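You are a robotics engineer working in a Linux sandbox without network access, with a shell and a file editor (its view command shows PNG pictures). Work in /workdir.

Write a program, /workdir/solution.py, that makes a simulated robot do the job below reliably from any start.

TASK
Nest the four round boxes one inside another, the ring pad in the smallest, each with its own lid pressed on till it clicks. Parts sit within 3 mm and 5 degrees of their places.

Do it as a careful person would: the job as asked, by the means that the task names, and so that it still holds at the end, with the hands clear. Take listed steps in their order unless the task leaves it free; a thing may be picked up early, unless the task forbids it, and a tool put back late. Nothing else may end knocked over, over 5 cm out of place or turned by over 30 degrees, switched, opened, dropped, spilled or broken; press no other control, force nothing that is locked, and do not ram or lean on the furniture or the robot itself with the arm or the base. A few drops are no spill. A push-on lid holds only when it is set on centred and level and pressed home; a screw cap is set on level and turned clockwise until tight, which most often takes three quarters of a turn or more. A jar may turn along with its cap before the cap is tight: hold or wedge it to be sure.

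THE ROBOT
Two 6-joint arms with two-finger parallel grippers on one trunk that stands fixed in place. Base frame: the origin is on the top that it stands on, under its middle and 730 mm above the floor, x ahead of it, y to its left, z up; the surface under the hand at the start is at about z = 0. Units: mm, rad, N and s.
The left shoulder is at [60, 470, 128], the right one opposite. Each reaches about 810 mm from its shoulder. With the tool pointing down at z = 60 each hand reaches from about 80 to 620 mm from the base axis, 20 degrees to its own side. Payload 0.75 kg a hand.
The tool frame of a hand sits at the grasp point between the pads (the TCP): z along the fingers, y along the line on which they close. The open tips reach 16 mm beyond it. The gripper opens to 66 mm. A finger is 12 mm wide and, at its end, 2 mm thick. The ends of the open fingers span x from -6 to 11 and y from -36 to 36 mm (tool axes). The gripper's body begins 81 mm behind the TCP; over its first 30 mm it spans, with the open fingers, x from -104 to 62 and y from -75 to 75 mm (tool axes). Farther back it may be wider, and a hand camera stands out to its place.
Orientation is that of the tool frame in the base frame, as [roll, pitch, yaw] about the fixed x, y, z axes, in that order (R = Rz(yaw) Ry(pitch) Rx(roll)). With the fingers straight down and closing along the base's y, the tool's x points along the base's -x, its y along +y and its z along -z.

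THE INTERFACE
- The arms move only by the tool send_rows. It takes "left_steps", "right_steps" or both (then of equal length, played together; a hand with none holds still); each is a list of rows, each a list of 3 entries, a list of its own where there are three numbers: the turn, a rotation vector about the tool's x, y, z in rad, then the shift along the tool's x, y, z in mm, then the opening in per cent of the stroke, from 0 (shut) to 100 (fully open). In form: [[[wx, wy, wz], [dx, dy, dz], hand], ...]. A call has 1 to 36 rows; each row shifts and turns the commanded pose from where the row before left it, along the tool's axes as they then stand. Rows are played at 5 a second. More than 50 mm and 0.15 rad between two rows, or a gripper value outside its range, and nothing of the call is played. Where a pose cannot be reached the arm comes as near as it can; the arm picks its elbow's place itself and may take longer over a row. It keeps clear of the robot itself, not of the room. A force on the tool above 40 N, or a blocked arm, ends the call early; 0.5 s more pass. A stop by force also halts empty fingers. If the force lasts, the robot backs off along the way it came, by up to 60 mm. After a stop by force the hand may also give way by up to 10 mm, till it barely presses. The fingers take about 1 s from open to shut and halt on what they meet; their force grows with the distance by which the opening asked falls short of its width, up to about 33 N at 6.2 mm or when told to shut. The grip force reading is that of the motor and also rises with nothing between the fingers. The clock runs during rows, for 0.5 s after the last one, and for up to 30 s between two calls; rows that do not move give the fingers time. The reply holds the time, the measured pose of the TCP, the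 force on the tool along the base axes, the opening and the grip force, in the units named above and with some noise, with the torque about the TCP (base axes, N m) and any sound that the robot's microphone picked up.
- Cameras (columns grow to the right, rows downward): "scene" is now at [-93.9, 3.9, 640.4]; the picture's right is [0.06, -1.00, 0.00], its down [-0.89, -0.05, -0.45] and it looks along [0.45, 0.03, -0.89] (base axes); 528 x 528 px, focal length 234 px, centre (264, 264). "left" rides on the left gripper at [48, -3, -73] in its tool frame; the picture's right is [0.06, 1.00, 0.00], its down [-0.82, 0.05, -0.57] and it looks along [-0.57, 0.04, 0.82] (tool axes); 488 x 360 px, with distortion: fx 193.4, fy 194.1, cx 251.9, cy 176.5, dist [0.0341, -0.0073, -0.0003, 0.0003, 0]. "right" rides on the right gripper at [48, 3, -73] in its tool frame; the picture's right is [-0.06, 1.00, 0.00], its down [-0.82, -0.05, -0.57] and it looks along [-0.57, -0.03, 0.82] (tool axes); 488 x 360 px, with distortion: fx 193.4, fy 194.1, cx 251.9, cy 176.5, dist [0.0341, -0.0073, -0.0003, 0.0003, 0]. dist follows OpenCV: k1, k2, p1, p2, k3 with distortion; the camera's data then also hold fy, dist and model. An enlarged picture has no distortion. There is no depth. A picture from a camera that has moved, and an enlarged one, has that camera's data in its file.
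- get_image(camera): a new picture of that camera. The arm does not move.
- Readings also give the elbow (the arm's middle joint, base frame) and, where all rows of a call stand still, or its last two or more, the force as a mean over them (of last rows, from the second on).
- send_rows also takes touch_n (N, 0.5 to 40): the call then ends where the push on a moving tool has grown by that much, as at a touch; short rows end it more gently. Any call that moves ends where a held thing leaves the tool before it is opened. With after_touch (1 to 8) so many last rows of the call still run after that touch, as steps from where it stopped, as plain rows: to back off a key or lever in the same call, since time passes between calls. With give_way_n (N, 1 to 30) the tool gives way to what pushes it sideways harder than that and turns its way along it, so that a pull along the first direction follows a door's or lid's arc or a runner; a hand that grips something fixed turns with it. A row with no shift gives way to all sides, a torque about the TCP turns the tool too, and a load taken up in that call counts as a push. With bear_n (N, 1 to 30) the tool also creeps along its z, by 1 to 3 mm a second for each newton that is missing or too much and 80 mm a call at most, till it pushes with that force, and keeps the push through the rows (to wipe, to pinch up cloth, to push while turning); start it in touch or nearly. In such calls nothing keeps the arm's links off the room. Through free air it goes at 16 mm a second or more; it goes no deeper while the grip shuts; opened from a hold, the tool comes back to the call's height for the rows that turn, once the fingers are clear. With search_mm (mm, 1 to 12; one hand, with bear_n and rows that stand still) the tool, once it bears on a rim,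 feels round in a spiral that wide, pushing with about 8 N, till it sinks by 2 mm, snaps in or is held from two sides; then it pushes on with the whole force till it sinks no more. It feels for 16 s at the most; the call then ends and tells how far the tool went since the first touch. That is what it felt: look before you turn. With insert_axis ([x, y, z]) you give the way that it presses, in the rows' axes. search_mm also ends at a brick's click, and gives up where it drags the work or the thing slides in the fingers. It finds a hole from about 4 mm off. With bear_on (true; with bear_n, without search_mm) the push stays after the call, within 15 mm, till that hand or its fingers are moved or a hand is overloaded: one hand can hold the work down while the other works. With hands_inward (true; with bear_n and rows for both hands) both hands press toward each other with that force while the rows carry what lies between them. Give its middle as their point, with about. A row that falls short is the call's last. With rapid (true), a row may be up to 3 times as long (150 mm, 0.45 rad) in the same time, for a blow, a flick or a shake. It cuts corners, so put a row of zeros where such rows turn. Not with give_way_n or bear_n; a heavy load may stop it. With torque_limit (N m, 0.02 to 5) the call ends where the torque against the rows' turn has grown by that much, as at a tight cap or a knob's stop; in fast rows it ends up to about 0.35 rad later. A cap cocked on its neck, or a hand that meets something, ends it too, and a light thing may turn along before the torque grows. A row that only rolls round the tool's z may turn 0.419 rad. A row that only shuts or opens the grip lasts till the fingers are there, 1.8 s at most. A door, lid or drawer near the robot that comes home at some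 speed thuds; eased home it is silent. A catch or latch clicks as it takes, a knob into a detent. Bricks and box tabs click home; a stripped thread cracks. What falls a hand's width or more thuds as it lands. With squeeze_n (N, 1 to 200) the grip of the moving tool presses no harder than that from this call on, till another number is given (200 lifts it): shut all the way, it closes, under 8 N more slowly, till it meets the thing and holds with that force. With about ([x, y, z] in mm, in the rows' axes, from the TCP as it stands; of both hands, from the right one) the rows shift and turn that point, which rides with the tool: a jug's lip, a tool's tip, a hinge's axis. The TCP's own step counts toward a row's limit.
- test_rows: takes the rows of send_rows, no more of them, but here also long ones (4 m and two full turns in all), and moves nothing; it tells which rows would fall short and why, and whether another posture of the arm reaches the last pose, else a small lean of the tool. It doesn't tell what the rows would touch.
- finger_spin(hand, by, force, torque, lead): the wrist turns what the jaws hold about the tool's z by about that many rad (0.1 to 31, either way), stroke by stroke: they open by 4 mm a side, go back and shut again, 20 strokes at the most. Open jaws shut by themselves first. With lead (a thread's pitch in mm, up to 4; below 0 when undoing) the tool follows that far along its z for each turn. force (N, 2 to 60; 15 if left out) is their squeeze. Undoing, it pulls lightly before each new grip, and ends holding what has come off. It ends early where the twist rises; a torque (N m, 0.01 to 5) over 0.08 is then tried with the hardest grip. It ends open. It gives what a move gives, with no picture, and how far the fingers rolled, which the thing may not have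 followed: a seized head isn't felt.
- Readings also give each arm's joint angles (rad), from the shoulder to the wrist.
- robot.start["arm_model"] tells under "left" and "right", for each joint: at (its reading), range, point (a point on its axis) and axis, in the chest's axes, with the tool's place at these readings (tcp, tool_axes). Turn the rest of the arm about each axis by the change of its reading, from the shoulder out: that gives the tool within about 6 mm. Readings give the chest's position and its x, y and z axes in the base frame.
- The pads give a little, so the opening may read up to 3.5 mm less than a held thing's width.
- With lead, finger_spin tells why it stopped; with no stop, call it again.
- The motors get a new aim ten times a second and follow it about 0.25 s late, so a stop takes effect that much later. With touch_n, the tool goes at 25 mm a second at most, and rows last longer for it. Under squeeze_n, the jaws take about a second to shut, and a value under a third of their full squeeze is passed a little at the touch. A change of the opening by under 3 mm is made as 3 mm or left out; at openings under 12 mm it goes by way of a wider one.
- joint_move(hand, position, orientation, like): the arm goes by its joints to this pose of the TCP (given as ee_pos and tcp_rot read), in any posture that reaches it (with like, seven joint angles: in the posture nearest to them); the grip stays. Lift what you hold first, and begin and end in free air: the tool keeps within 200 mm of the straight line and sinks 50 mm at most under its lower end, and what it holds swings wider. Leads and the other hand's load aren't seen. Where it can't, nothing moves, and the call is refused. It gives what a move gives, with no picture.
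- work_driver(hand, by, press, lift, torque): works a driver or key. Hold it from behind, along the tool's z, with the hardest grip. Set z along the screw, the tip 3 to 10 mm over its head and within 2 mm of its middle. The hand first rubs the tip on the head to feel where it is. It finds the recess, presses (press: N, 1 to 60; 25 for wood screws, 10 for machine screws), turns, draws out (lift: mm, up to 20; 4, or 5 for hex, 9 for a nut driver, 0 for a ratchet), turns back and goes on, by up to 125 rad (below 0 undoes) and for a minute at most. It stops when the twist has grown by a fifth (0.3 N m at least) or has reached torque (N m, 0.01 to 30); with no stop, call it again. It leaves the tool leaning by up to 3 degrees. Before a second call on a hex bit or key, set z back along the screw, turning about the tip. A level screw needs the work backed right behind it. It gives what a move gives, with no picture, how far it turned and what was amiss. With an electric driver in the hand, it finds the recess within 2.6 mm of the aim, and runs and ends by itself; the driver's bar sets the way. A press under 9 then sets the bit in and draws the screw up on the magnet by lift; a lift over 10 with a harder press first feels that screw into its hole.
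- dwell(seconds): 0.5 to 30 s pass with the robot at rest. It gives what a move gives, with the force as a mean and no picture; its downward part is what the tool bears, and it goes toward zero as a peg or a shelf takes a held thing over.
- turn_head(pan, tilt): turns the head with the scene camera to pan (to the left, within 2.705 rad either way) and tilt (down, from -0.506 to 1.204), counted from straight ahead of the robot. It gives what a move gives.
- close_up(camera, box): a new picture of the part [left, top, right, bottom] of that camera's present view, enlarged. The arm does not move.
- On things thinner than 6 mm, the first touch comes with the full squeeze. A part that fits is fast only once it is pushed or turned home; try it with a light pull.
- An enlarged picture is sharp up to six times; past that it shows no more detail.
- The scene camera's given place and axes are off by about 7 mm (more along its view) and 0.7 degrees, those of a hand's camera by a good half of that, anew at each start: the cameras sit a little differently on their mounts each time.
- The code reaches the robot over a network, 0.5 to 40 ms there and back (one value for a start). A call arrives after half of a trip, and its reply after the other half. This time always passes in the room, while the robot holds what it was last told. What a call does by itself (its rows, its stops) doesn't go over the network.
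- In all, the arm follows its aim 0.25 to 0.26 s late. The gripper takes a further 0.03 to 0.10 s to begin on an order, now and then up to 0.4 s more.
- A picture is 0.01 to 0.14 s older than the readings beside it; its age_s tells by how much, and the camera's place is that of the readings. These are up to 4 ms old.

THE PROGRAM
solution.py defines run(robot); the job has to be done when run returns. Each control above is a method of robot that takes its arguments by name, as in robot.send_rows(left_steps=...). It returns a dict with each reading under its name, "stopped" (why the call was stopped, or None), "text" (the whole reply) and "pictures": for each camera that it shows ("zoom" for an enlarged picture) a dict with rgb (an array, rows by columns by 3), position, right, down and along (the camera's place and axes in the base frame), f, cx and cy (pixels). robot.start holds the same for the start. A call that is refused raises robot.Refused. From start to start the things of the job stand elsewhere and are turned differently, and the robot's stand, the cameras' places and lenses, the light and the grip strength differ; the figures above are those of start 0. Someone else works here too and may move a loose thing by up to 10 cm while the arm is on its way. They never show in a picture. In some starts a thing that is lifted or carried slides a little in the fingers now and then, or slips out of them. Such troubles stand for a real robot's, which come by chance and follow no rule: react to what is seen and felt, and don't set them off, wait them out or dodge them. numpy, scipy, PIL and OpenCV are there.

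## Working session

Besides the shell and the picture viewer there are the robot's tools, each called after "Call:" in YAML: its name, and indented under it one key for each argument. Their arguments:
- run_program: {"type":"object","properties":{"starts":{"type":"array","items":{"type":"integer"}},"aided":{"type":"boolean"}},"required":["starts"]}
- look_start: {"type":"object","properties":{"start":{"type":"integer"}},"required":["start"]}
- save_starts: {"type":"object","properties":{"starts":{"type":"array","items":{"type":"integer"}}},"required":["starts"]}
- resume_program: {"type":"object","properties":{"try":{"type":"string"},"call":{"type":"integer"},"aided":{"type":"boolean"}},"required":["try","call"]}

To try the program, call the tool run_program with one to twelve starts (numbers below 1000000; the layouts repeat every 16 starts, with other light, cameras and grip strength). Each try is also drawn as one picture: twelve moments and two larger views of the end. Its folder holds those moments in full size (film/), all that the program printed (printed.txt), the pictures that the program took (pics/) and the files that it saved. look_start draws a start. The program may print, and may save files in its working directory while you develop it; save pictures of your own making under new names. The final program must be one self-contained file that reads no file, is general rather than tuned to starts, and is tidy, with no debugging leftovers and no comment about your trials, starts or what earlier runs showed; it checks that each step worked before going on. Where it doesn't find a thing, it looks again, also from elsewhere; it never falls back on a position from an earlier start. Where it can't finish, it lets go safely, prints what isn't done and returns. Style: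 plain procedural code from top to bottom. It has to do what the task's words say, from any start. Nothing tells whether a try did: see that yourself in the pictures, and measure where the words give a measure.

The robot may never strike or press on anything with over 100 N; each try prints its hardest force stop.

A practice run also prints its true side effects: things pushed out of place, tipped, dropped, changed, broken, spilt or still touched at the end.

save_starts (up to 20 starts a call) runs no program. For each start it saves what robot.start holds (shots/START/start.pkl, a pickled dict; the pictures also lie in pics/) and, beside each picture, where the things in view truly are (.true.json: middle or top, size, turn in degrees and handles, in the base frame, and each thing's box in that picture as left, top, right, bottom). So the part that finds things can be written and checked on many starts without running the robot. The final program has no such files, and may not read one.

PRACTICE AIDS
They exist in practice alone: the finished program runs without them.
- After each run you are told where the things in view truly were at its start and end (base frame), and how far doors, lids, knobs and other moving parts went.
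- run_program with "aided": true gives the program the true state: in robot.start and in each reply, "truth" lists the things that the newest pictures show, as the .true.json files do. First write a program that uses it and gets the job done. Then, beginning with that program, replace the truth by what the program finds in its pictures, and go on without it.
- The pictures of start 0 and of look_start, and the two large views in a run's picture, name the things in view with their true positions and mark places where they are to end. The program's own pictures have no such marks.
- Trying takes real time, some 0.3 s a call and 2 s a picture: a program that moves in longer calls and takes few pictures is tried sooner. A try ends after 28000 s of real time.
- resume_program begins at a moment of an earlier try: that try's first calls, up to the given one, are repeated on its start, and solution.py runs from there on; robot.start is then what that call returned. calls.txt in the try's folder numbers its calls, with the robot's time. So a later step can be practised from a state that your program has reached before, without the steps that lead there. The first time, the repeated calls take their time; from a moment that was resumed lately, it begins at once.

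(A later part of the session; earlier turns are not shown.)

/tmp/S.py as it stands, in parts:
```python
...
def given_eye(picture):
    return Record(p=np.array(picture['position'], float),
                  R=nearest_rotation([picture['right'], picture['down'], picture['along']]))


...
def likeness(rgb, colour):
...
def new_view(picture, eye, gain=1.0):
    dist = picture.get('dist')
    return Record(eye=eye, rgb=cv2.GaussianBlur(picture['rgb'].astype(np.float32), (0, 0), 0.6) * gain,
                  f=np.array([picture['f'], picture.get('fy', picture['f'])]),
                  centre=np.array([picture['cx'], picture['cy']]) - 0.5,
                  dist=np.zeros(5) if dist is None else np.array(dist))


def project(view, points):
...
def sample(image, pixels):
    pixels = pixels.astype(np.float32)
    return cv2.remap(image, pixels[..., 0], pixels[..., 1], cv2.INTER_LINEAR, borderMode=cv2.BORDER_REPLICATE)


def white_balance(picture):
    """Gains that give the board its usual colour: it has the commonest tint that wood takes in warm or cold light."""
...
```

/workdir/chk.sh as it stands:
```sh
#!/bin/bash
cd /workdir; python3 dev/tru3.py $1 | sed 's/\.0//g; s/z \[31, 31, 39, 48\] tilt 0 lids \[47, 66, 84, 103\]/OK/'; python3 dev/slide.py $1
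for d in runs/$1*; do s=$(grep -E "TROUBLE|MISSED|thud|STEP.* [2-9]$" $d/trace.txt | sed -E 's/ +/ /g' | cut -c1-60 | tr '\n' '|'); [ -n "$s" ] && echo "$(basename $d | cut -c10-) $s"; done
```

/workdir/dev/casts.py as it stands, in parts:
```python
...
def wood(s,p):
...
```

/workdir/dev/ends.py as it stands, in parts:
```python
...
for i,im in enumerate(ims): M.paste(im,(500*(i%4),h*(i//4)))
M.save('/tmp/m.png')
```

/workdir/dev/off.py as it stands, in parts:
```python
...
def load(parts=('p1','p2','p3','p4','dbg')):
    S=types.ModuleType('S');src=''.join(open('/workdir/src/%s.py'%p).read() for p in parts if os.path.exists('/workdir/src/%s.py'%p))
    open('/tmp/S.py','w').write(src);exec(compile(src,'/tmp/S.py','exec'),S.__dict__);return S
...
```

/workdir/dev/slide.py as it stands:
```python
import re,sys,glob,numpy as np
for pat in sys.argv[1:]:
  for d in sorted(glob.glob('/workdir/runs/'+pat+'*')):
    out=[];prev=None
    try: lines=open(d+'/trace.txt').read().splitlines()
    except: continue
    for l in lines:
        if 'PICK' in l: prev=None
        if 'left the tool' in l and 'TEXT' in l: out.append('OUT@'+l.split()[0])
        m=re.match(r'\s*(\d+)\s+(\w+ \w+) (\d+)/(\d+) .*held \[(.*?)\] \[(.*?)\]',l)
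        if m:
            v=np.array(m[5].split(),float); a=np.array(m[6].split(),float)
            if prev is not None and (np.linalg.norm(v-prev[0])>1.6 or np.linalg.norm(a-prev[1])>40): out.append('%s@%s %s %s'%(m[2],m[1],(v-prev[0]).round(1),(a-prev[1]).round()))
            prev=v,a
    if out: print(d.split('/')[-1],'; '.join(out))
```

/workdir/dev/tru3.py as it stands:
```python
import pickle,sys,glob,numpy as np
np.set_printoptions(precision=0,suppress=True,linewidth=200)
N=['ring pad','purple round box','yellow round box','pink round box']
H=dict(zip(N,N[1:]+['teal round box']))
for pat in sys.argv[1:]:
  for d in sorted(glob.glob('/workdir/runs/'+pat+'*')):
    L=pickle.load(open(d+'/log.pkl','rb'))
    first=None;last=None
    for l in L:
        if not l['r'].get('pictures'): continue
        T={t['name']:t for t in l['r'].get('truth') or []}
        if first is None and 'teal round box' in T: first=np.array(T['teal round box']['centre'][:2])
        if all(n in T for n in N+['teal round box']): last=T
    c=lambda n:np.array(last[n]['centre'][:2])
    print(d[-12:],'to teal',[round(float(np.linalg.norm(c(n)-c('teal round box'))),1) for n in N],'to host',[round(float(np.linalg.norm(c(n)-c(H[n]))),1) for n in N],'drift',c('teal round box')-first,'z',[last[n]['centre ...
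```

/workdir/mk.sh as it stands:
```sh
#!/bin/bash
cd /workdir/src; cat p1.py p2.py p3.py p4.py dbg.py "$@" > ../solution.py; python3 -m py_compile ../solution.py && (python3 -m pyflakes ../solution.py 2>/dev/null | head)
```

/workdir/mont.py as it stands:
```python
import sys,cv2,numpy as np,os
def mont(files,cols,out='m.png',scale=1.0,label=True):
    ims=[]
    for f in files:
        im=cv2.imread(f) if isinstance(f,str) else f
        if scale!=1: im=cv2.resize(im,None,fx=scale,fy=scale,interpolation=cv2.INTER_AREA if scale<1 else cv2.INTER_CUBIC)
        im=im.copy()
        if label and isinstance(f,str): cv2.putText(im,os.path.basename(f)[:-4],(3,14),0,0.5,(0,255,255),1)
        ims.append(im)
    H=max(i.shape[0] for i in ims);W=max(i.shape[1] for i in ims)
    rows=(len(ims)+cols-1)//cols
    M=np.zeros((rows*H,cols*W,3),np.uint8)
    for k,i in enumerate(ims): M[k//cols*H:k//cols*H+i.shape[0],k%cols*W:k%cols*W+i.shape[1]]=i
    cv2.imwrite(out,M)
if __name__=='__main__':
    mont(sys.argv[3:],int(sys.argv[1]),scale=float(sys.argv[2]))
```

Call:
save_starts:
  starts: [60061,60062,60063,60064,60065,60066,60067,60068,60069,60070,60071,60072,60073,60074,60075,60076,60077,60078,60079,60080]

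```text
shots/60061: start.pkl, pics/000_scene.true.json, pics/000_right.true.json, pics/000_left.true.json
shots/60062: start.pkl, pics/000_scene.true.json, pics/000_right.true.json, pics/000_left.true.json
shots/60063: start.pkl, pics/000_scene.true.json, pics/000_right.true.json, pics/000_left.true.json
shots/60064: start.pkl, pics/000_scene.true.json, pics/000_right.true.json, pics/000_left.true.json
shots/60065: start.pkl, pics/000_scene.true.json, pics/000_right.true.json, pics/000_left.true.json
shots/60066: start.pkl, pics/000_scene.true.json, pics/000_right.true.json, pics/000_left.true.json
shots/60067: start.pkl, pics/000_scene.true.json, pics/000_right.true.json, pics/000_left.true.json
shots/60068: start.pkl, pics/000_scene.true.json, pics/000_right.true.json, pics/000_left.true.json
shots/60069: start.pkl, pics/000_scene.true.json, pics/000_right.true.json, pics/000_left.true.json
shots/60070: start.pkl, pics/000_scene.true.json, pics/000_right.true.json, pics/000_left.true.json
shots/60071: start.pkl, pics/000_scene.true.json, pics/000_right.true.json, pics/000_left.true.json
shots/60072: start.pkl, pics/000_scene.true.json, pics/000_right.true.json, pics/000_left.true.json
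shots/60073: start.pkl, pics/000_scene.true.json, pics/000_right.true.json, pics/000_left.true.json
shots/60074: start.pkl, pics/000_scene.true.json, pics/000_right.true.json, pics/000_left.true.json
shots/60075: start.pkl, pics/000_scene.true.json, pics/000_right.true.json, pics/000_left.true.json
shots/60076: start.pkl, pics/000_scene.true.json, pics/000_right.true.json, pics/000_left.true.json
shots/60077: start.pkl, pics/000_scene.true.json, pics/000_right.true.json, pics/000_left.true.json
shots/60078: start.pkl, pics/000_scene.true.json, pics/000_right.true.json, pics/000_left.true.json
shots/60079: start.pkl, pics/000_scene.true.json, pics/000_right.true.json, pics/000_left.true.json
shots/60080: start.pkl, pics/000_scene.true.json, pics/000_right.true.json, pics/000_left.true.json
```

Call:
save_starts:
  starts: [60081,60082,60083,60084,60085,60086,60087,60088,60089,60090,60091,60092,60093,60094,60095,60096,60097,60098,60099,60100]

```text
shots/60081: start.pkl, pics/000_scene.true.json, pics/000_right.true.json, pics/000_left.true.json
shots/60082: start.pkl, pics/000_scene.true.json, pics/000_right.true.json, pics/000_left.true.json
shots/60083: start.pkl, pics/000_scene.true.json, pics/000_right.true.json, pics/000_left.true.json
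shots/60084: start.pkl, pics/000_scene.true.json, pics/000_right.true.json, pics/000_left.true.json
shots/60085: start.pkl, pics/000_scene.true.json, pics/000_right.true.json, pics/000_left.true.json
shots/60086: start.pkl, pics/000_scene.true.json, pics/000_right.true.json, pics/000_left.true.json
shots/60087: start.pkl, pics/000_scene.true.json, pics/000_right.true.json, pics/000_left.true.json
shots/60088: start.pkl, pics/000_scene.true.json, pics/000_right.true.json, pics/000_left.true.json
shots/60089: start.pkl, pics/000_scene.true.json, pics/000_right.true.json, pics/000_left.true.json
shots/60090: start.pkl, pics/000_scene.true.json, pics/000_right.true.json, pics/000_left.true.json
shots/60091: start.pkl, pics/000_scene.true.json, pics/000_right.true.json, pics/000_left.true.json
shots/60092: start.pkl, pics/000_scene.true.json, pics/000_right.true.json, pics/000_left.true.json
shots/60093: start.pkl, pics/000_scene.true.json, pics/000_right.true.json, pics/000_left.true.json
shots/60094: start.pkl, pics/000_scene.true.json, pics/000_right.true.json, pics/000_left.true.json
shots/60095: start.pkl, pics/000_scene.true.json, pics/000_right.true.json, pics/000_left.true.json
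shots/60096: start.pkl, pics/000_scene.true.json, pics/000_right.true.json, pics/000_left.true.json
shots/60097: start.pkl, pics/000_scene.true.json, pics/000_right.true.json, pics/000_left.true.json
shots/60098: start.pkl, pics/000_scene.true.json, pics/000_right.true.json, pics/000_left.true.json
shots/60099: start.pkl, pics/000_scene.true.json, pics/000_right.true.json, pics/000_left.true.json
shots/60100: start.pkl, pics/000_scene.true.json, pics/000_right.true.json, pics/000_left.true.json
```

Call:
save_starts:
  starts: [60101,60102,60103,60104,60105,60106,60107,60108,60109,60110,60111,60112,60113,60114,60115,60116,60117,60118,60119,60120]

```text
shots/60101: start.pkl, pics/000_scene.true.json, pics/000_right.true.json, pics/000_left.true.json
shots/60102: start.pkl, pics/000_scene.true.json, pics/000_right.true.json, pics/000_left.true.json
shots/60103: start.pkl, pics/000_scene.true.json, pics/000_right.true.json, pics/000_left.true.json
shots/60104: start.pkl, pics/000_scene.true.json, pics/000_right.true.json, pics/000_left.true.json
shots/60105: start.pkl, pics/000_scene.true.json, pics/000_right.true.json, pics/000_left.true.json
shots/60106: start.pkl, pics/000_scene.true.json, pics/000_right.true.json, pics/000_left.true.json
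shots/60107: start.pkl, pics/000_scene.true.json, pics/000_right.true.json, pics/000_left.true.json
shots/60108: start.pkl, pics/000_scene.true.json, pics/000_right.true.json, pics/000_left.true.json
shots/60109: start.pkl, pics/000_scene.true.json, pics/000_right.true.json, pics/000_left.true.json
shots/60110: start.pkl, pics/000_scene.true.json, pics/000_right.true.json, pics/000_left.true.json
shots/60111: start.pkl, pics/000_scene.true.json, pics/000_right.true.json, pics/000_left.true.json
shots/60112: start.pkl, pics/000_scene.true.json, pics/000_right.true.json, pics/000_left.true.json
shots/60113: start.pkl, pics/000_scene.true.json, pics/000_right.true.json, pics/000_left.true.json
shots/60114: start.pkl, pics/000_scene.true.json, pics/000_right.true.json, pics/000_left.true.json
shots/60115: start.pkl, pics/000_scene.true.json, pics/000_right.true.json, pics/000_left.true.json
shots/60116: start.pkl, pics/000_scene.true.json, pics/000_right.true.json, pics/000_left.true.json
shots/60117: start.pkl, pics/000_scene.true.json, pics/000_right.true.json, pics/000_left.true.json
shots/60118: start.pkl, pics/000_scene.true.json, pics/000_right.true.json, pics/000_left.true.json
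shots/60119: start.pkl, pics/000_scene.true.json, pics/000_right.true.json, pics/000_left.true.json
shots/60120: start.pkl, pics/000_scene.true.json, pics/000_right.true.json, pics/000_left.true.json
```

Call:
save_starts:
  starts: [60121,60122,60123,60124,60125,60126,60127,60128,60129,60130,60131,60132,60133,60134,60135,60136,60137,60138,60139,60140]

```text
shots/60121: start.pkl, pics/000_scene.true.json, pics/000_right.true.json, pics/000_left.true.json
shots/60122: start.pkl, pics/000_scene.true.json, pics/000_right.true.json, pics/000_left.true.json
shots/60123: start.pkl, pics/000_scene.true.json, pics/000_right.true.json, pics/000_left.true.json
shots/60124: start.pkl, pics/000_scene.true.json, pics/000_right.true.json, pics/000_left.true.json
shots/60125: start.pkl, pics/000_scene.true.json, pics/000_right.true.json, pics/000_left.true.json
shots/60126: start.pkl, pics/000_scene.true.json, pics/000_right.true.json, pics/000_left.true.json
shots/60127: start.pkl, pics/000_scene.true.json, pics/000_right.true.json, pics/000_left.true.json
shots/60128: start.pkl, pics/000_scene.true.json, pics/000_right.true.json, pics/000_left.true.json
shots/60129: start.pkl, pics/000_scene.true.json, pics/000_right.true.json, pics/000_left.true.json
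shots/60130: start.pkl, pics/000_scene.true.json, pics/000_right.true.json, pics/000_left.true.json
shots/60131: start.pkl, pics/000_scene.true.json, pics/000_right.true.json, pics/000_left.true.json
shots/60132: start.pkl, pics/000_scene.true.json, pics/000_right.true.json, pics/000_left.true.json
shots/60133: start.pkl, pics/000_scene.true.json, pics/000_right.true.json, pics/000_left.true.json
shots/60134: start.pkl, pics/000_scene.true.json, pics/000_right.true.json, pics/000_left.true.json
shots/60135: start.pkl, pics/000_scene.true.json, pics/000_right.true.json, pics/000_left.true.json
shots/60136: start.pkl, pics/000_scene.true.json, pics/000_right.true.json, pics/000_left.true.json
shots/60137: start.pkl, pics/000_scene.true.json, pics/000_right.true.json, pics/000_left.true.json
shots/60138: start.pkl, pics/000_scene.true.json, pics/000_right.true.json, pics/000_left.true.json
shots/60139: start.pkl, pics/000_scene.true.json, pics/000_right.true.json, pics/000_left.true.json
shots/60140: start.pkl, pics/000_scene.true.json, pics/000_right.true.json, pics/000_left.true.json
```

Call:
save_starts:
  starts: [60141,60142,60143,60144,60145,60146,60147,60148,60149,60150,60151,60152,60153,60154,60155,60156,60157,60158,60159,60160]

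```text
shots/60141: start.pkl, pics/000_scene.true.json, pics/000_right.true.json, pics/000_left.true.json
shots/60142: start.pkl, pics/000_scene.true.json, pics/000_right.true.json, pics/000_left.true.json
shots/60143: start.pkl, pics/000_scene.true.json, pics/000_right.true.json, pics/000_left.true.json
shots/60144: start.pkl, pics/000_scene.true.json, pics/000_right.true.json, pics/000_left.true.json
shots/60145: start.pkl, pics/000_scene.true.json, pics/000_right.true.json, pics/000_left.true.json
shots/60146: start.pkl, pics/000_scene.true.json, pics/000_right.true.json, pics/000_left.true.json
shots/60147: start.pkl, pics/000_scene.true.json, pics/000_right.true.json, pics/000_left.true.json
shots/60148: start.pkl, pics/000_scene.true.json, pics/000_right.true.json, pics/000_left.true.json
shots/60149: start.pkl, pics/000_scene.true.json, pics/000_right.true.json, pics/000_left.true.json
shots/60150: start.pkl, pics/000_scene.true.json, pics/000_right.true.json, pics/000_left.true.json
shots/60151: start.pkl, pics/000_scene.true.json, pics/000_right.true.json, pics/000_left.true.json
shots/60152: start.pkl, pics/000_scene.true.json, pics/000_right.true.json, pics/000_left.true.json
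shots/60153: start.pkl, pics/000_scene.true.json, pics/000_right.true.json, pics/000_left.true.json
shots/60154: start.pkl, pics/000_scene.true.json, pics/000_right.true.json, pics/000_left.true.json
shots/60155: start.pkl, pics/000_scene.true.json, pics/000_right.true.json, pics/000_left.true.json
shots/60156: start.pkl, pics/000_scene.true.json, pics/000_right.true.json, pics/000_left.true.json
shots/60157: start.pkl, pics/000_scene.true.json, pics/000_right.true.json, pics/000_left.true.json
shots/60158: start.pkl, pics/000_scene.true.json, pics/000_right.true.json, pics/000_left.true.json
shots/60159: start.pkl, pics/000_scene.true.json, pics/000_right.true.json, pics/000_left.true.json
shots/60160: start.pkl, pics/000_scene.true.json, pics/000_right.true.json, pics/000_left.true.json
```

```bash
cd /workdir/dev && cat > tails.py <<'E'
"""tails.py : camera qualities of the saved starts, and how well each part's true colour passes the colour test"""
from off import *
S=load()
rows=[]
for s in range(60001,60161):
    st=pickle.load(open('/workdir/shots/%d/start.pkl'%s,'rb'));r={'s':s}
    for c,p in st['pictures'].items():
        g=S.white_balance(p);v=S.new_view(p,S.given_eye(p),g)
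        px=S.project(v,np.mgrid[150:430:6.0,-300:300:6.0,9:10].reshape(3,-1).T)
        px=px[np.all((px>2)&(px<np.array(v.rgb.shape[1::-1])-2),axis=1)]
        rgb=S.sample(v.rgb,px[None])[0];wood=S.likeness(rgb,'wood')>.8
        raw=p['rgb'].astype(np.float32)
        hp=raw.mean(2)-cv2.GaussianBlur(raw.mean(2),(0,0),1.5)
        n=S.sample(np.abs(hp),px[None].round())[0][wood]
        k=c[0]
        r[k+'bright']=np.median(rgb[wood].mean(1));r[k+'cast']=np.log(g[0]/g[2]);r[k+'green']=np.log(g[1]**2/g[0]/g[2])/2
        r[k+'noise']=np.median(n)/r[k+'bright']*100;r[k+'clip']=np.mean(S.sample(raw,px[None])[0][wood].max(1)>250)
        a=cv2.GaussianBlur(raw.mean(2),(0,0),.5);b=cv2.GaussianBlur(a,(0,0),1.5)
        G=lambda x:np.percentile(np.hypot(cv2.Sobel(x,-1,1,0),cv2.Sobel(x,-1,0,1)),99.3)
        r[k+'sharp']=G(a)/G(b);r[k+'wood']=wood.mean()
    rows.append(r)
pickle.dump(rows,open('tails.pkl','wb'))
for key in ('bright','cast','green','noise','clip','sharp','wood'):
    for k in 'slr':
        v=sorted((r[k+key],r['s']%1000) for r in rows)
        print(k+key,'med %.2f'%v[80][0],'low',' '.join('%d:%.2f'%x[::-1] for x in v[:3]),'high',' '.join('%d:%.2f'%x[::-1] for x in v[-3:]))
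E
python3 tails.py
```

```text
sbright med 129.96 low 96:97.17 4:101.29 9:101.65 high 42:166.88 60:167.75 58:174.22
lbright med 132.18 low 32:96.27 141:96.57 29:98.69 high 134:165.19 75:167.69 129:170.27
rbright med 138.48 low 76:88.92 97:91.21 121:106.14 high 66:183.67 102:185.63 27:200.24
scast med 0.06 low 137:-0.22 141:-0.17 109:-0.12 high 105:0.19 58:0.21 71:0.23
lcast med 0.05 low 35:-0.43 109:-0.10 106:-0.10 high 58:0.17 105:0.20 51:0.35
rcast med 0.05 low 50:-0.27 109:-0.09 159:-0.09 high 19:0.19 120:0.24 158:0.30
sgreen med 0.02 low 71:-0.04 88:-0.01 12:-0.01 high 11:0.05 133:0.05 135:0.06
lgreen med 0.01 low 71:-0.01 148:-0.01 60:-0.01 high 35:0.05 110:0.05 1:0.05
rgreen med 0.02 low 32:-0.02 128:-0.01 100:-0.01 high 127:0.05 99:0.05 110:0.05
snoise med 1.96 low 55:1.21 50:1.36 110:1.39 high 159:2.82 27:2.89 45:3.17
lnoise med 0.86 low 9:0.46 73:0.49 58:0.53 high 143:1.49 157:1.57 32:1.60
rnoise med 0.78 low 87:0.45 3:0.46 124:0.46 high 14:1.28 138:1.28 97:1.33
sclip med 0.00 low 2:0.00 3:0.00 4:0.00 high 60:0.01 42:0.03 61:0.08
lclip med 0.00 low 1:0.00 2:0.00 3:0.00 high 134:0.01 129:0.10 35:0.17
rclip med 0.00 low 1:0.00 2:0.00 3:0.00 high 61:0.05 10:0.07 27:0.28
ssharp med 2.06 low 29:1.80 112:1.84 110:1.84 high 85:2.26 119:2.27 45:2.29
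lsharp med 1.70 low 23:1.41 72:1.42 67:1.43 high 12:1.92 143:1.93 86:1.94
rsharp med 1.69 low 109:1.44 55:1.44 23:1.46 high 61:1.90 50:1.91 25:1.91
swood med 0.58 low 91:0.42 107:0.43 43:0.43 high 108:0.70 60:0.70 28:0.70
lwood med 0.52 low 31:0.37 63:0.37 15:0.38 high 122:0.90 42:0.93 148:0.93
rwood med 0.56 low 119:0.34 55:0.35 7:0.37 high 92:0.69 108:0.72 124:0.72
```

```bash
cd /workdir/dev && cat > tails2.py <<'E'
from off import *
S=load()
sel=[(35,'left'),(51,'left'),(50,'right'),(158,'right'),(27,'right'),(76,'right'),(32,'left'),(137,'scene'),(71,'scene'),(96,'scene'),(61,'scene'),(23,'left')]
ims=[]
for s,c in sel:
    p=pickle.load(open('/workdir/shots/%d/start.pkl'%(60000+s),'rb'))['pictures'][c]
    raw=p['rgb'];bal=np.clip(raw*S.white_balance(p),0,255).astype(np.uint8)
    if c=='scene': raw,bal=raw[180:345,150:375],bal[180:345,150:375]
    im=np.vstack([cv2.resize(x,(330,243)) for x in (raw,bal)])[:,:,::-1].copy()
    cv2.putText(im,'%d %s'%(s,c),(5,20),0,.6,(0,255,255),2);ims.append(im)
cv2.imwrite('/tmp/m.png',np.vstack([np.hstack(ims[:6]),np.hstack(ims[6:])]))
E
python3 tails2.py
```

```text
(no output)
```

View /tmp/m.png

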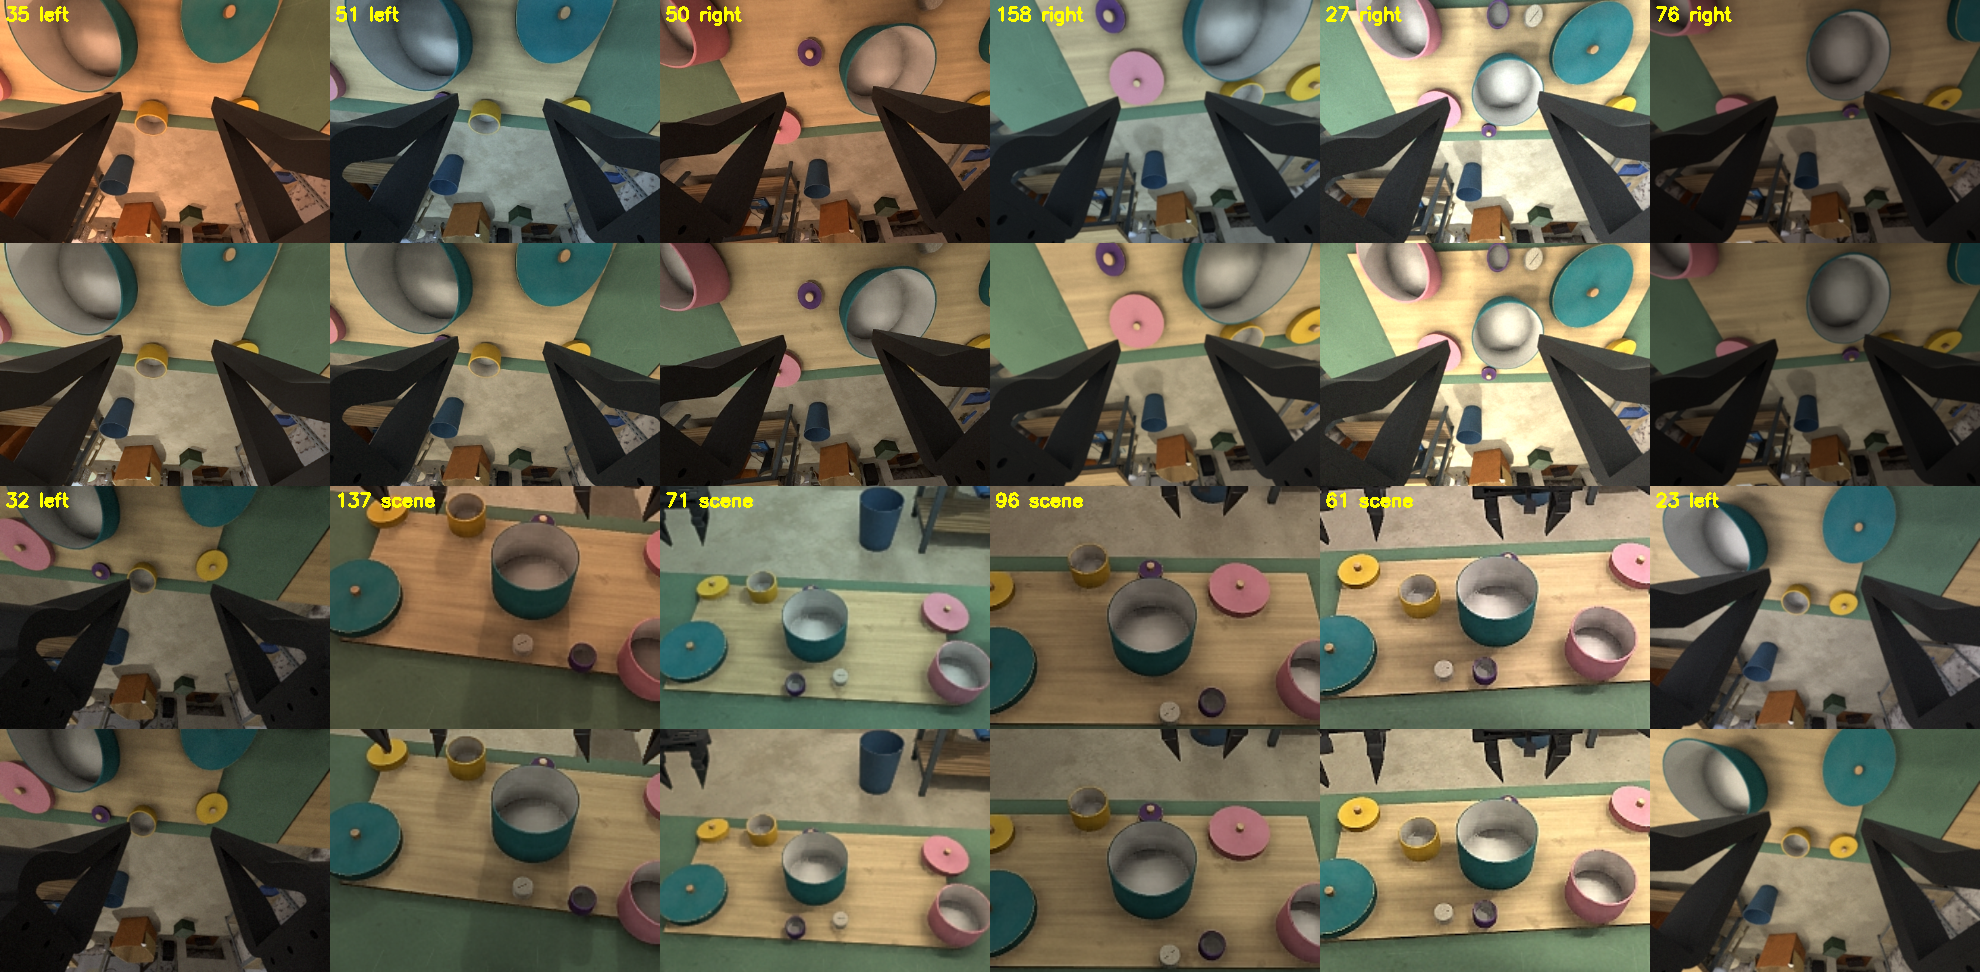

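```bash
cd /workdir && ls && ./mk.sh && wc -l solution.py && python3 -c "import ast;ast.parse(open('solution.py').read())"
```

```text
__pycache__
chk.sh
dev
final_030.py
final_035.py
m.png
mk.sh
mont.py
pics
runs
shots
solution.py
src
src_017
src_019
src_025
src_027
src_030
src_032
src_034
start0
sum.sh
tab.py
tr.sh
1627 solution.py
```

Call:
run_program:
  starts: [60035,60051,60050,60158,60027,60076,60032,60137,60071,60096,60061,60023]
  aided: true

```text
start 60035: the program ran to its end; ended at 584 s after 377 calls; force stops 0; side effects: none; picture: runs/045_start60035/film.png
truly, at the start (base frame, mm): pink round box middle [136.0, -297.0, 45.0], turned 104.0 degrees; yellow round box middle [459.0, 117.0, 33.0], turned 103.0 degrees; purple round box middle [196.0, -159.0, 22.0], turned -119.0 degrees; ring pad middle [183.0, 91.0, 20.0], turned 167.0 degrees; teal round lid middle [233.0, 240.0, 28.0], turned -90.0 degrees; pink round lid middle [400.0, -288.0, 26.0], turned 35.0 degrees; yellow round lid middle [429.0, 346.0, 21.0], turned 129.0 degrees; purple round lid middle [432.0, 8.0, 23.0], turned 28.0 degrees; teal round box middle [295.0, 5.0, 57.0], turned -90.0 degrees; round box board middle [295.0, 5.0, 5.0], turned 90.0 degrees
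truly, at the end (base frame, mm): teal round lid middle [295.0, 5.0, 103.0], turned -104.0 degrees

start 60051: the program ran to its end; ended at 534 s after 350 calls; force stops 0; side effects: none; picture: runs/045_start60051/film.png
truly, at the start (base frame, mm): pink round box middle [136.0, -297.0, 45.0], turned 104.0 degrees; yellow round box middle [459.0, 117.0, 33.0], turned 103.0 degrees; purple round box middle [196.0, -159.0, 22.0], turned -119.0 degrees; ring pad middle [183.0, 91.0, 20.0], turned 167.0 degrees; teal round lid middle [233.0, 240.0, 28.0], turned -90.0 degrees; pink round lid middle [400.0, -288.0, 26.0], turned 35.0 degrees; yellow round lid middle [429.0, 346.0, 21.0], turned 129.0 degrees; purple round lid middle [432.0, 8.0, 23.0], turned 28.0 degrees; teal round box middle [295.0, 5.0, 57.0], turned -90.0 degrees; round box board middle [295.0, 5.0, 5.0], turned 90.0 degrees
truly, at the end (base frame, mm): teal round lid middle [295.0, 5.0, 103.0], turned -100.0 degrees
Setback: the purple lid is not where it should be

start 60050: the program ran to its end; ended at 550 s after 346 calls; force stops 0; side effects: none; picture: runs/045_start60050/film.png
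truly, at the start (base frame, mm): pink round box middle [249.0, -391.0, 43.0], turned 157.0 degrees; yellow round box middle [486.0, 102.0, 34.0], turned 10.0 degrees; purple round box middle [204.0, -128.0, 22.0], turned 159.0 degrees; ring pad middle [237.0, 45.0, 20.0], turned 89.0 degrees; teal round lid middle [289.0, 256.0, 28.0], turned -72.0 degrees; pink round lid middle [484.0, -298.0, 26.0], turned -35.0 degrees; yellow round lid middle [480.0, 264.0, 23.0], turned -47.0 degrees; purple round lid middle [306.0, -182.0, 23.0], turned -19.0 degrees; teal round box middle [345.0, -45.0, 57.0], turned -90.0 degrees; round box board middle [345.0, -45.0, 5.0], turned 90.0 degrees
truly, at the end (base frame, mm): teal round lid middle [345.0, -44.0, 103.0], turned -90.0 degrees; teal round box middle [345.0, -44.0, 57.0], turned -89.0 degrees; round box board middle [345.0, -45.0, 5.0], turned 90.0 degrees

start 60158: the program ran to its end; ended at 581 s after 384 calls; force stops 0; side effects: none; picture: runs/045_start60158/film.png
truly, at the start (base frame, mm): pink round box middle [127.0, -276.0, 44.0], turned 149.0 degrees; yellow round box middle [439.0, 66.0, 34.0], turned -23.0 degrees; purple round box middle [183.0, -140.0, 22.0], turned -117.0 degrees; ring pad middle [145.0, -15.0, 20.0], turned -153.0 degrees; teal round lid middle [217.0, 234.0, 28.0], turned -78.0 degrees; pink round lid middle [378.0, -177.0, 26.0], turned 97.0 degrees; yellow round lid middle [435.0, 235.0, 25.0], turned 123.0 degrees; purple round lid middle [260.0, -201.0, 23.0], turned 98.0 degrees; teal round box middle [295.0, 5.0, 57.0], turned -90.0 degrees; round box board middle [295.0, 5.0, 5.0], turned 90.0 degrees
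truly, at the end (base frame, mm): teal round lid middle [296.0, 5.0, 103.0], turned -85.0 degrees
Setback: the pink lid is not where it should be

start 60027: the program ran to its end; ended at 555 s after 357 calls; force stops 0; side effects: none; picture: runs/045_start60027/film.png
truly, at the start (base frame, mm): pink round box middle [213.0, -243.0, 45.0], turned -172.0 degrees; yellow round box middle [471.0, 153.0, 34.0], turned -4.0 degrees; purple round box middle [201.0, -62.0, 22.0], turned -113.0 degrees; ring pad middle [205.0, 10.0, 20.0], turned 138.0 degrees; teal round lid middle [268.0, 142.0, 28.0], turned -173.0 degrees; pink round lid middle [415.0, -232.0, 26.0], turned 21.0 degrees; yellow round lid middle [432.0, 289.0, 24.0], turned 4.0 degrees; purple round lid middle [497.0, -91.0, 23.0], turned 58.0 degrees; teal round box middle [345.0, -45.0, 57.0], turned -90.0 degrees; round box board middle [345.0, -45.0, 5.0], turned 90.0 degrees
truly, at the end (base frame, mm): teal round lid middle [345.0, -45.0, 103.0], turned -176.0 degrees; teal round box middle [345.0, -45.0, 57.0], turned -92.0 degrees; round box board middle [345.0, -45.0, 5.0], turned 90.0 degrees

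start 60076: the program ran to its end; ended at 532 s after 340 calls; force stops 0; side effects: none; picture: runs/045_start60076/film.png
truly, at the start (base frame, mm): pink round box middle [171.0, -289.0, 45.0], turned -91.0 degrees; yellow round box middle [438.0, 137.0, 34.0], turned -176.0 degrees; purple round box middle [155.0, -62.0, 22.0], turned -47.0 degrees; ring pad middle [170.0, 110.0, 20.0], turned -90.0 degrees; teal round lid middle [220.0, 304.0, 28.0], turned 39.0 degrees; pink round lid middle [430.0, -297.0, 24.0], turned 83.0 degrees; yellow round lid middle [450.0, 303.0, 23.0], turned 23.0 degrees; purple round lid middle [460.0, 38.0, 22.0], turned -144.0 degrees; teal round box middle [295.0, 5.0, 57.0], turned -90.0 degrees; round box board middle [295.0, 5.0, 5.0], turned 90.0 degrees
truly, at the end (base frame, mm): teal round lid middle [296.0, 5.0, 103.0], turned 22.0 degrees

start 60032: the program ran to its end; ended at 498 s after 335 calls; force stops 0; side effects: none; picture: runs/045_start60032/film.png
truly, at the start (base frame, mm): pink round box middle [151.0, -274.0, 45.0], turned 16.0 degrees; yellow round box middle [401.0, 136.0, 34.0], turned -106.0 degrees; purple round box middle [118.0, -97.0, 22.0], turned 144.0 degrees; ring pad middle [100.0, -25.0, 20.0], turned -48.0 degrees; teal round lid middle [177.0, 292.0, 28.0], turned -169.0 degrees; pink round lid middle [354.0, -170.0, 26.0], turned 98.0 degrees; yellow round lid middle [348.0, 330.0, 25.0], turned 98.0 degrees; purple round lid middle [402.0, 10.0, 23.0], turned -98.0 degrees; teal round box middle [245.0, 5.0, 57.0], turned -90.0 degrees; round box board middle [245.0, 5.0, 5.0], turned 90.0 degrees
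truly, at the end (base frame, mm): teal round lid middle [245.0, 6.0, 103.0], turned 178.0 degrees

start 60137: the program ran to its end; ended at 497 s after 335 calls; force stops 0; side effects: none; picture: runs/045_start60137/film.png
truly, at the start (base frame, mm): pink round box middle [204.0, -212.0, 45.0], turned 162.0 degrees; yellow round box middle [486.0, 155.0, 34.0], turned -7.0 degrees; purple round box middle [201.0, -93.0, 22.0], turned -114.0 degrees; ring pad middle [212.0, 9.0, 20.0], turned 126.0 degrees; teal round lid middle [270.0, 321.0, 28.0], turned -61.0 degrees; pink round lid middle [448.0, -273.0, 26.0], turned -54.0 degrees; yellow round lid middle [493.0, 330.0, 21.0], turned -35.0 degrees; purple round lid middle [495.0, -4.0, 23.0], turned -151.0 degrees; teal round box middle [345.0, 5.0, 57.0], turned -90.0 degrees; round box board middle [345.0, 5.0, 5.0], turned 90.0 degrees
truly, at the end (base frame, mm): teal round lid middle [345.0, 5.0, 103.0], turned -83.0 degrees

start 60071: the program ran to its end; ended at 610 s after 392 calls; force stops 0; side effects: none; picture: runs/045_start60071/film.png
truly, at the start (base frame, mm): pink round box middle [246.0, -269.0, 45.0], turned -157.0 degrees; yellow round box middle [479.0, 212.0, 34.0], turned -130.0 degrees; purple round box middle [206.0, 89.0, 22.0], turned 124.0 degrees; ring pad middle [230.0, -9.0, 20.0], turned 103.0 degrees; teal round lid middle [280.0, 344.0, 28.0], turned -42.0 degrees; pink round lid middle [432.0, -281.0, 25.0], turned 139.0 degrees; yellow round lid middle [486.0, 356.0, 23.0], turned -148.0 degrees; purple round lid middle [480.0, 79.0, 23.0], turned 104.0 degrees; teal round box middle [345.0, 55.0, 57.0],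 turned -90.0 degrees; round box board middle [345.0, 55.0, 5.0], turned 90.0 degrees
truly, at the end (base frame, mm): teal round lid middle [344.0, 54.0, 103.0], turned -66.0 degrees; teal round box middle [344.0, 54.0, 57.0], turned -92.0 degrees; round box board middle [345.0, 55.0, 5.0], turned 90.0 degrees
Setback: the left arm was stopped: stopped in row 10 (left hand): the held thing left the tool; the commanded pose is now the measured one

start 60096: the program ran to its end; ended at 543 s after 354 calls; force stops 0; side effects: none; picture: runs/045_start60096/film.png
truly, at the start (base frame, mm): pink round box middle [151.0, -274.0, 45.0], turned 16.0 degrees; yellow round box middle [401.0, 136.0, 34.0], turned -106.0 degrees; purple round box middle [118.0, -97.0, 22.0], turned 144.0 degrees; ring pad middle [100.0, -25.0, 20.0], turned -48.0 degrees; teal round lid middle [177.0, 292.0, 28.0], turned -169.0 degrees; pink round lid middle [354.0, -170.0, 26.0], turned 98.0 degrees; yellow round lid middle [348.0, 330.0, 25.0], turned 98.0 degrees; purple round lid middle [402.0, 10.0, 23.0], turned -98.0 degrees; teal round box middle [245.0, 5.0, 57.0], turned -90.0 degrees; round box board middle [245.0, 5.0, 5.0], turned 90.0 degrees
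truly, at the end (base frame, mm): teal round lid middle [245.0, 5.0, 103.0], turned 180.0 degrees
Setback: the purple lid does not lie as it seemed to

start 60061: the program ran to its end; ended at 576 s after 350 calls; force stops 0; side effects: none; picture: runs/045_start60061/film.png
truly, at the start (base frame, mm): pink round box middle [248.0, -228.0, 45.0], turned -13.0 degrees; yellow round box middle [384.0, 109.0, 34.0], turned -10.0 degrees; purple round box middle [214.0, -15.0, 22.0], turned 147.0 degrees; ring pad middle [220.0, 60.0, 20.0], turned -90.0 degrees; teal round lid middle [268.0, 269.0, 28.0], turned 11.0 degrees; pink round lid middle [453.0, -368.0, 25.0], turned 51.0 degrees; yellow round lid middle [471.0, 248.0, 25.0], turned -64.0 degrees; purple round lid middle [478.0, -80.0, 23.0], turned 81.0 degrees; teal round box middle [345.0, -45.0, 57.0], turned -90.0 degrees; round box board middle [345.0, -45.0, 5.0], turned 90.0 degrees
truly, at the end (base frame, mm): teal round lid middle [345.0, -44.0, 103.0], turned -5.0 degrees; teal round box middle [345.0, -44.0, 57.0], turned -90.0 degrees
Setback: the purple lid is not where it should be

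start 60023: the program ran to its end; ended at 590 s after 361 calls; force stops 0; side effects: none; picture: runs/045_start60023/film.png
truly, at the start (base frame, mm): pink round box middle [246.0, -269.0, 45.0], turned -157.0 degrees; yellow round box middle [479.0, 212.0, 34.0], turned -130.0 degrees; purple round box middle [206.0, 89.0, 22.0], turned 124.0 degrees; ring pad middle [230.0, -9.0, 20.0], turned 103.0 degrees; teal round lid middle [280.0, 344.0, 28.0], turned -42.0 degrees; pink round lid middle [432.0, -281.0, 25.0], turned 139.0 degrees; yellow round lid middle [486.0, 356.0, 23.0], turned -148.0 degrees; teal round box middle [345.0, 55.0, 57.0], turned -90.0 degrees; round box board middle [345.0, 55.0, 5.0], turned 90.0 degrees
truly, at the end (base frame, mm): teal round lid middle [344.0, 55.0, 103.0], turned -67.0 degrees; teal round box middle [344.0, 55.0, 57.0], turned -90.0 degrees; round box board middle [345.0, 55.0, 5.0], turned 90.0 degrees
Setback: the right arm was stopped: stopped in row 10 (right hand): the held thing left the tool; the commanded pose is now the measured one
```

```bash
cd /workdir && ls runs | sed 's/_start.*//' | sort | uniq -c | tail -14; ./chk.sh 045
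```

```text
     12 023
      6 024
      8 025
     10 026
     12 027
     12 028
     12 029
     12 030
      6 032
     12 033
     10 034
     12 035
     12 036
     12 045
5_start60023 to teal [1, 1, 0, 1.4] to host [0, 1, 1.4, 1.4] drift [-1.  0.] z [31, 31, 39, 48] tilt 0 lids [0, 66, 84, 103]
5_start60027 to teal [1, 1.4, 1.4, 1.4] to host [1, 0, 0, 1.4] drift [0. 0.] OK
5_start60032 to teal [1, 0, 1, 0] to host [1, 1, 1, 0] drift [0. 1.] OK
5_start60035 to teal [1.4, 0, 0, 1] to host [1.4, 0, 1, 1] drift [0. 0.] OK
5_start60050 to teal [1.4, 1, 0, 0] to host [1, 1, 0, 0] drift [0. 1.] OK
5_start60051 to teal [1, 0, 1, 0] to host [1, 1, 1, 0] drift [0. 0.] OK
5_start60061 to teal [1, 0, 1, 1] to host [1, 1, 0, 1] drift [0. 1.] OK
5_start60071 to teal [2, 1, 0, 2] to host [1, 1, 2, 2] drift [-1. -1.] z [31, 31, 39, 48] tilt 0 lids [0, 66, 84, 103]
5_start60076 to teal [1, 1, 1, 0] to host [2, 1.4, 1, 0] drift [1. 0.] OK
5_start60096 to teal [0, 1, 0, 0] to host [1, 1, 0, 0] drift [0. 0.] OK
5_start60137 to teal [1.4, 0, 0, 0] to host [1.4, 0, 0, 0] drift [0. 0.] OK
5_start60158 to teal [1, 1, 1.4, 1.4] to host [1.4, 1, 0, 1.4] drift [1. 0.] OK
045_start60023 grey pad@53 [1.5 0.2 4. ] [-3.  1.]; OUT@187; pink box@268 [ 0.1 -1.3  1.8] [-12.   2.]; pink box@278 [-2.   0.5  1.3] [21. -6.]; pink lid@471 [1.  0.3 1.8] [-5. -6.]; teal lid@558 [ 0.1 -0.5  4.3] [-13.  -1.]
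045_start60032 pink box@154 [-0.1 -0.4  2.1] [-1.  1.]; teal lid@470 [ 0.1 -0.1  2.8] [-7. -1.]
045_start60035 pink box@197 [ 0.2 -0.1  3.9] [1. 3.]; pink lid@473 [0.6 0.3 3.8] [-4.  5.]; teal lid@554 [0.6 0.  2.3] [-6. -4.]
045_start60051 pink box@203 [ 0.9 -0.2  4.7] [-12.   2.]; pink box@206 [-0.3 -0.3  1.6] [-3.  0.]; pink lid@424 [0.9 1.2 4.9] [6. 8.]
045_start60061 grey pad@62 [0.3 0.  2.9] [9. 0.]; pink box@176 [ 0.9 -0.7  5.4] [-2.  6.]
045_start60071 yellow lid@345 [ 1.  -1.   6.7] [ 10. -11.]; yellow lid@347 [-0.5  0.5  1.5] [7. 0.]; pink lid@438 [2.7 0.5 2.9] [-17.  24.]; OUT@552; teal lid@579 [0.  0.  5.5] [-11.  -3.]
045_start60076 yellow box@232 [1.6 0.1 0.1] [-31.  -2.]
60023  187 TROUBLE the right arm was stopped: stopped in row 10 (r|
60035  104 MISSED purple box 32 107|
60051  95 MISSED purple box 27 89| 104 TROUBLE the purple lid is not where it should be|
60061  104 TROUBLE the purple lid is not where it should be|
60071  552 TROUBLE the left arm was stopped: stopped in row 10 (le|
60096  35 MISSED grey pad 56 178| 90 TROUBLE the purple lid does not lie as it seemed to|
60158  313 STEP the purple box in the middle of the yellow one 2| 423 TROUBLE the pink lid is not where it should be|
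```

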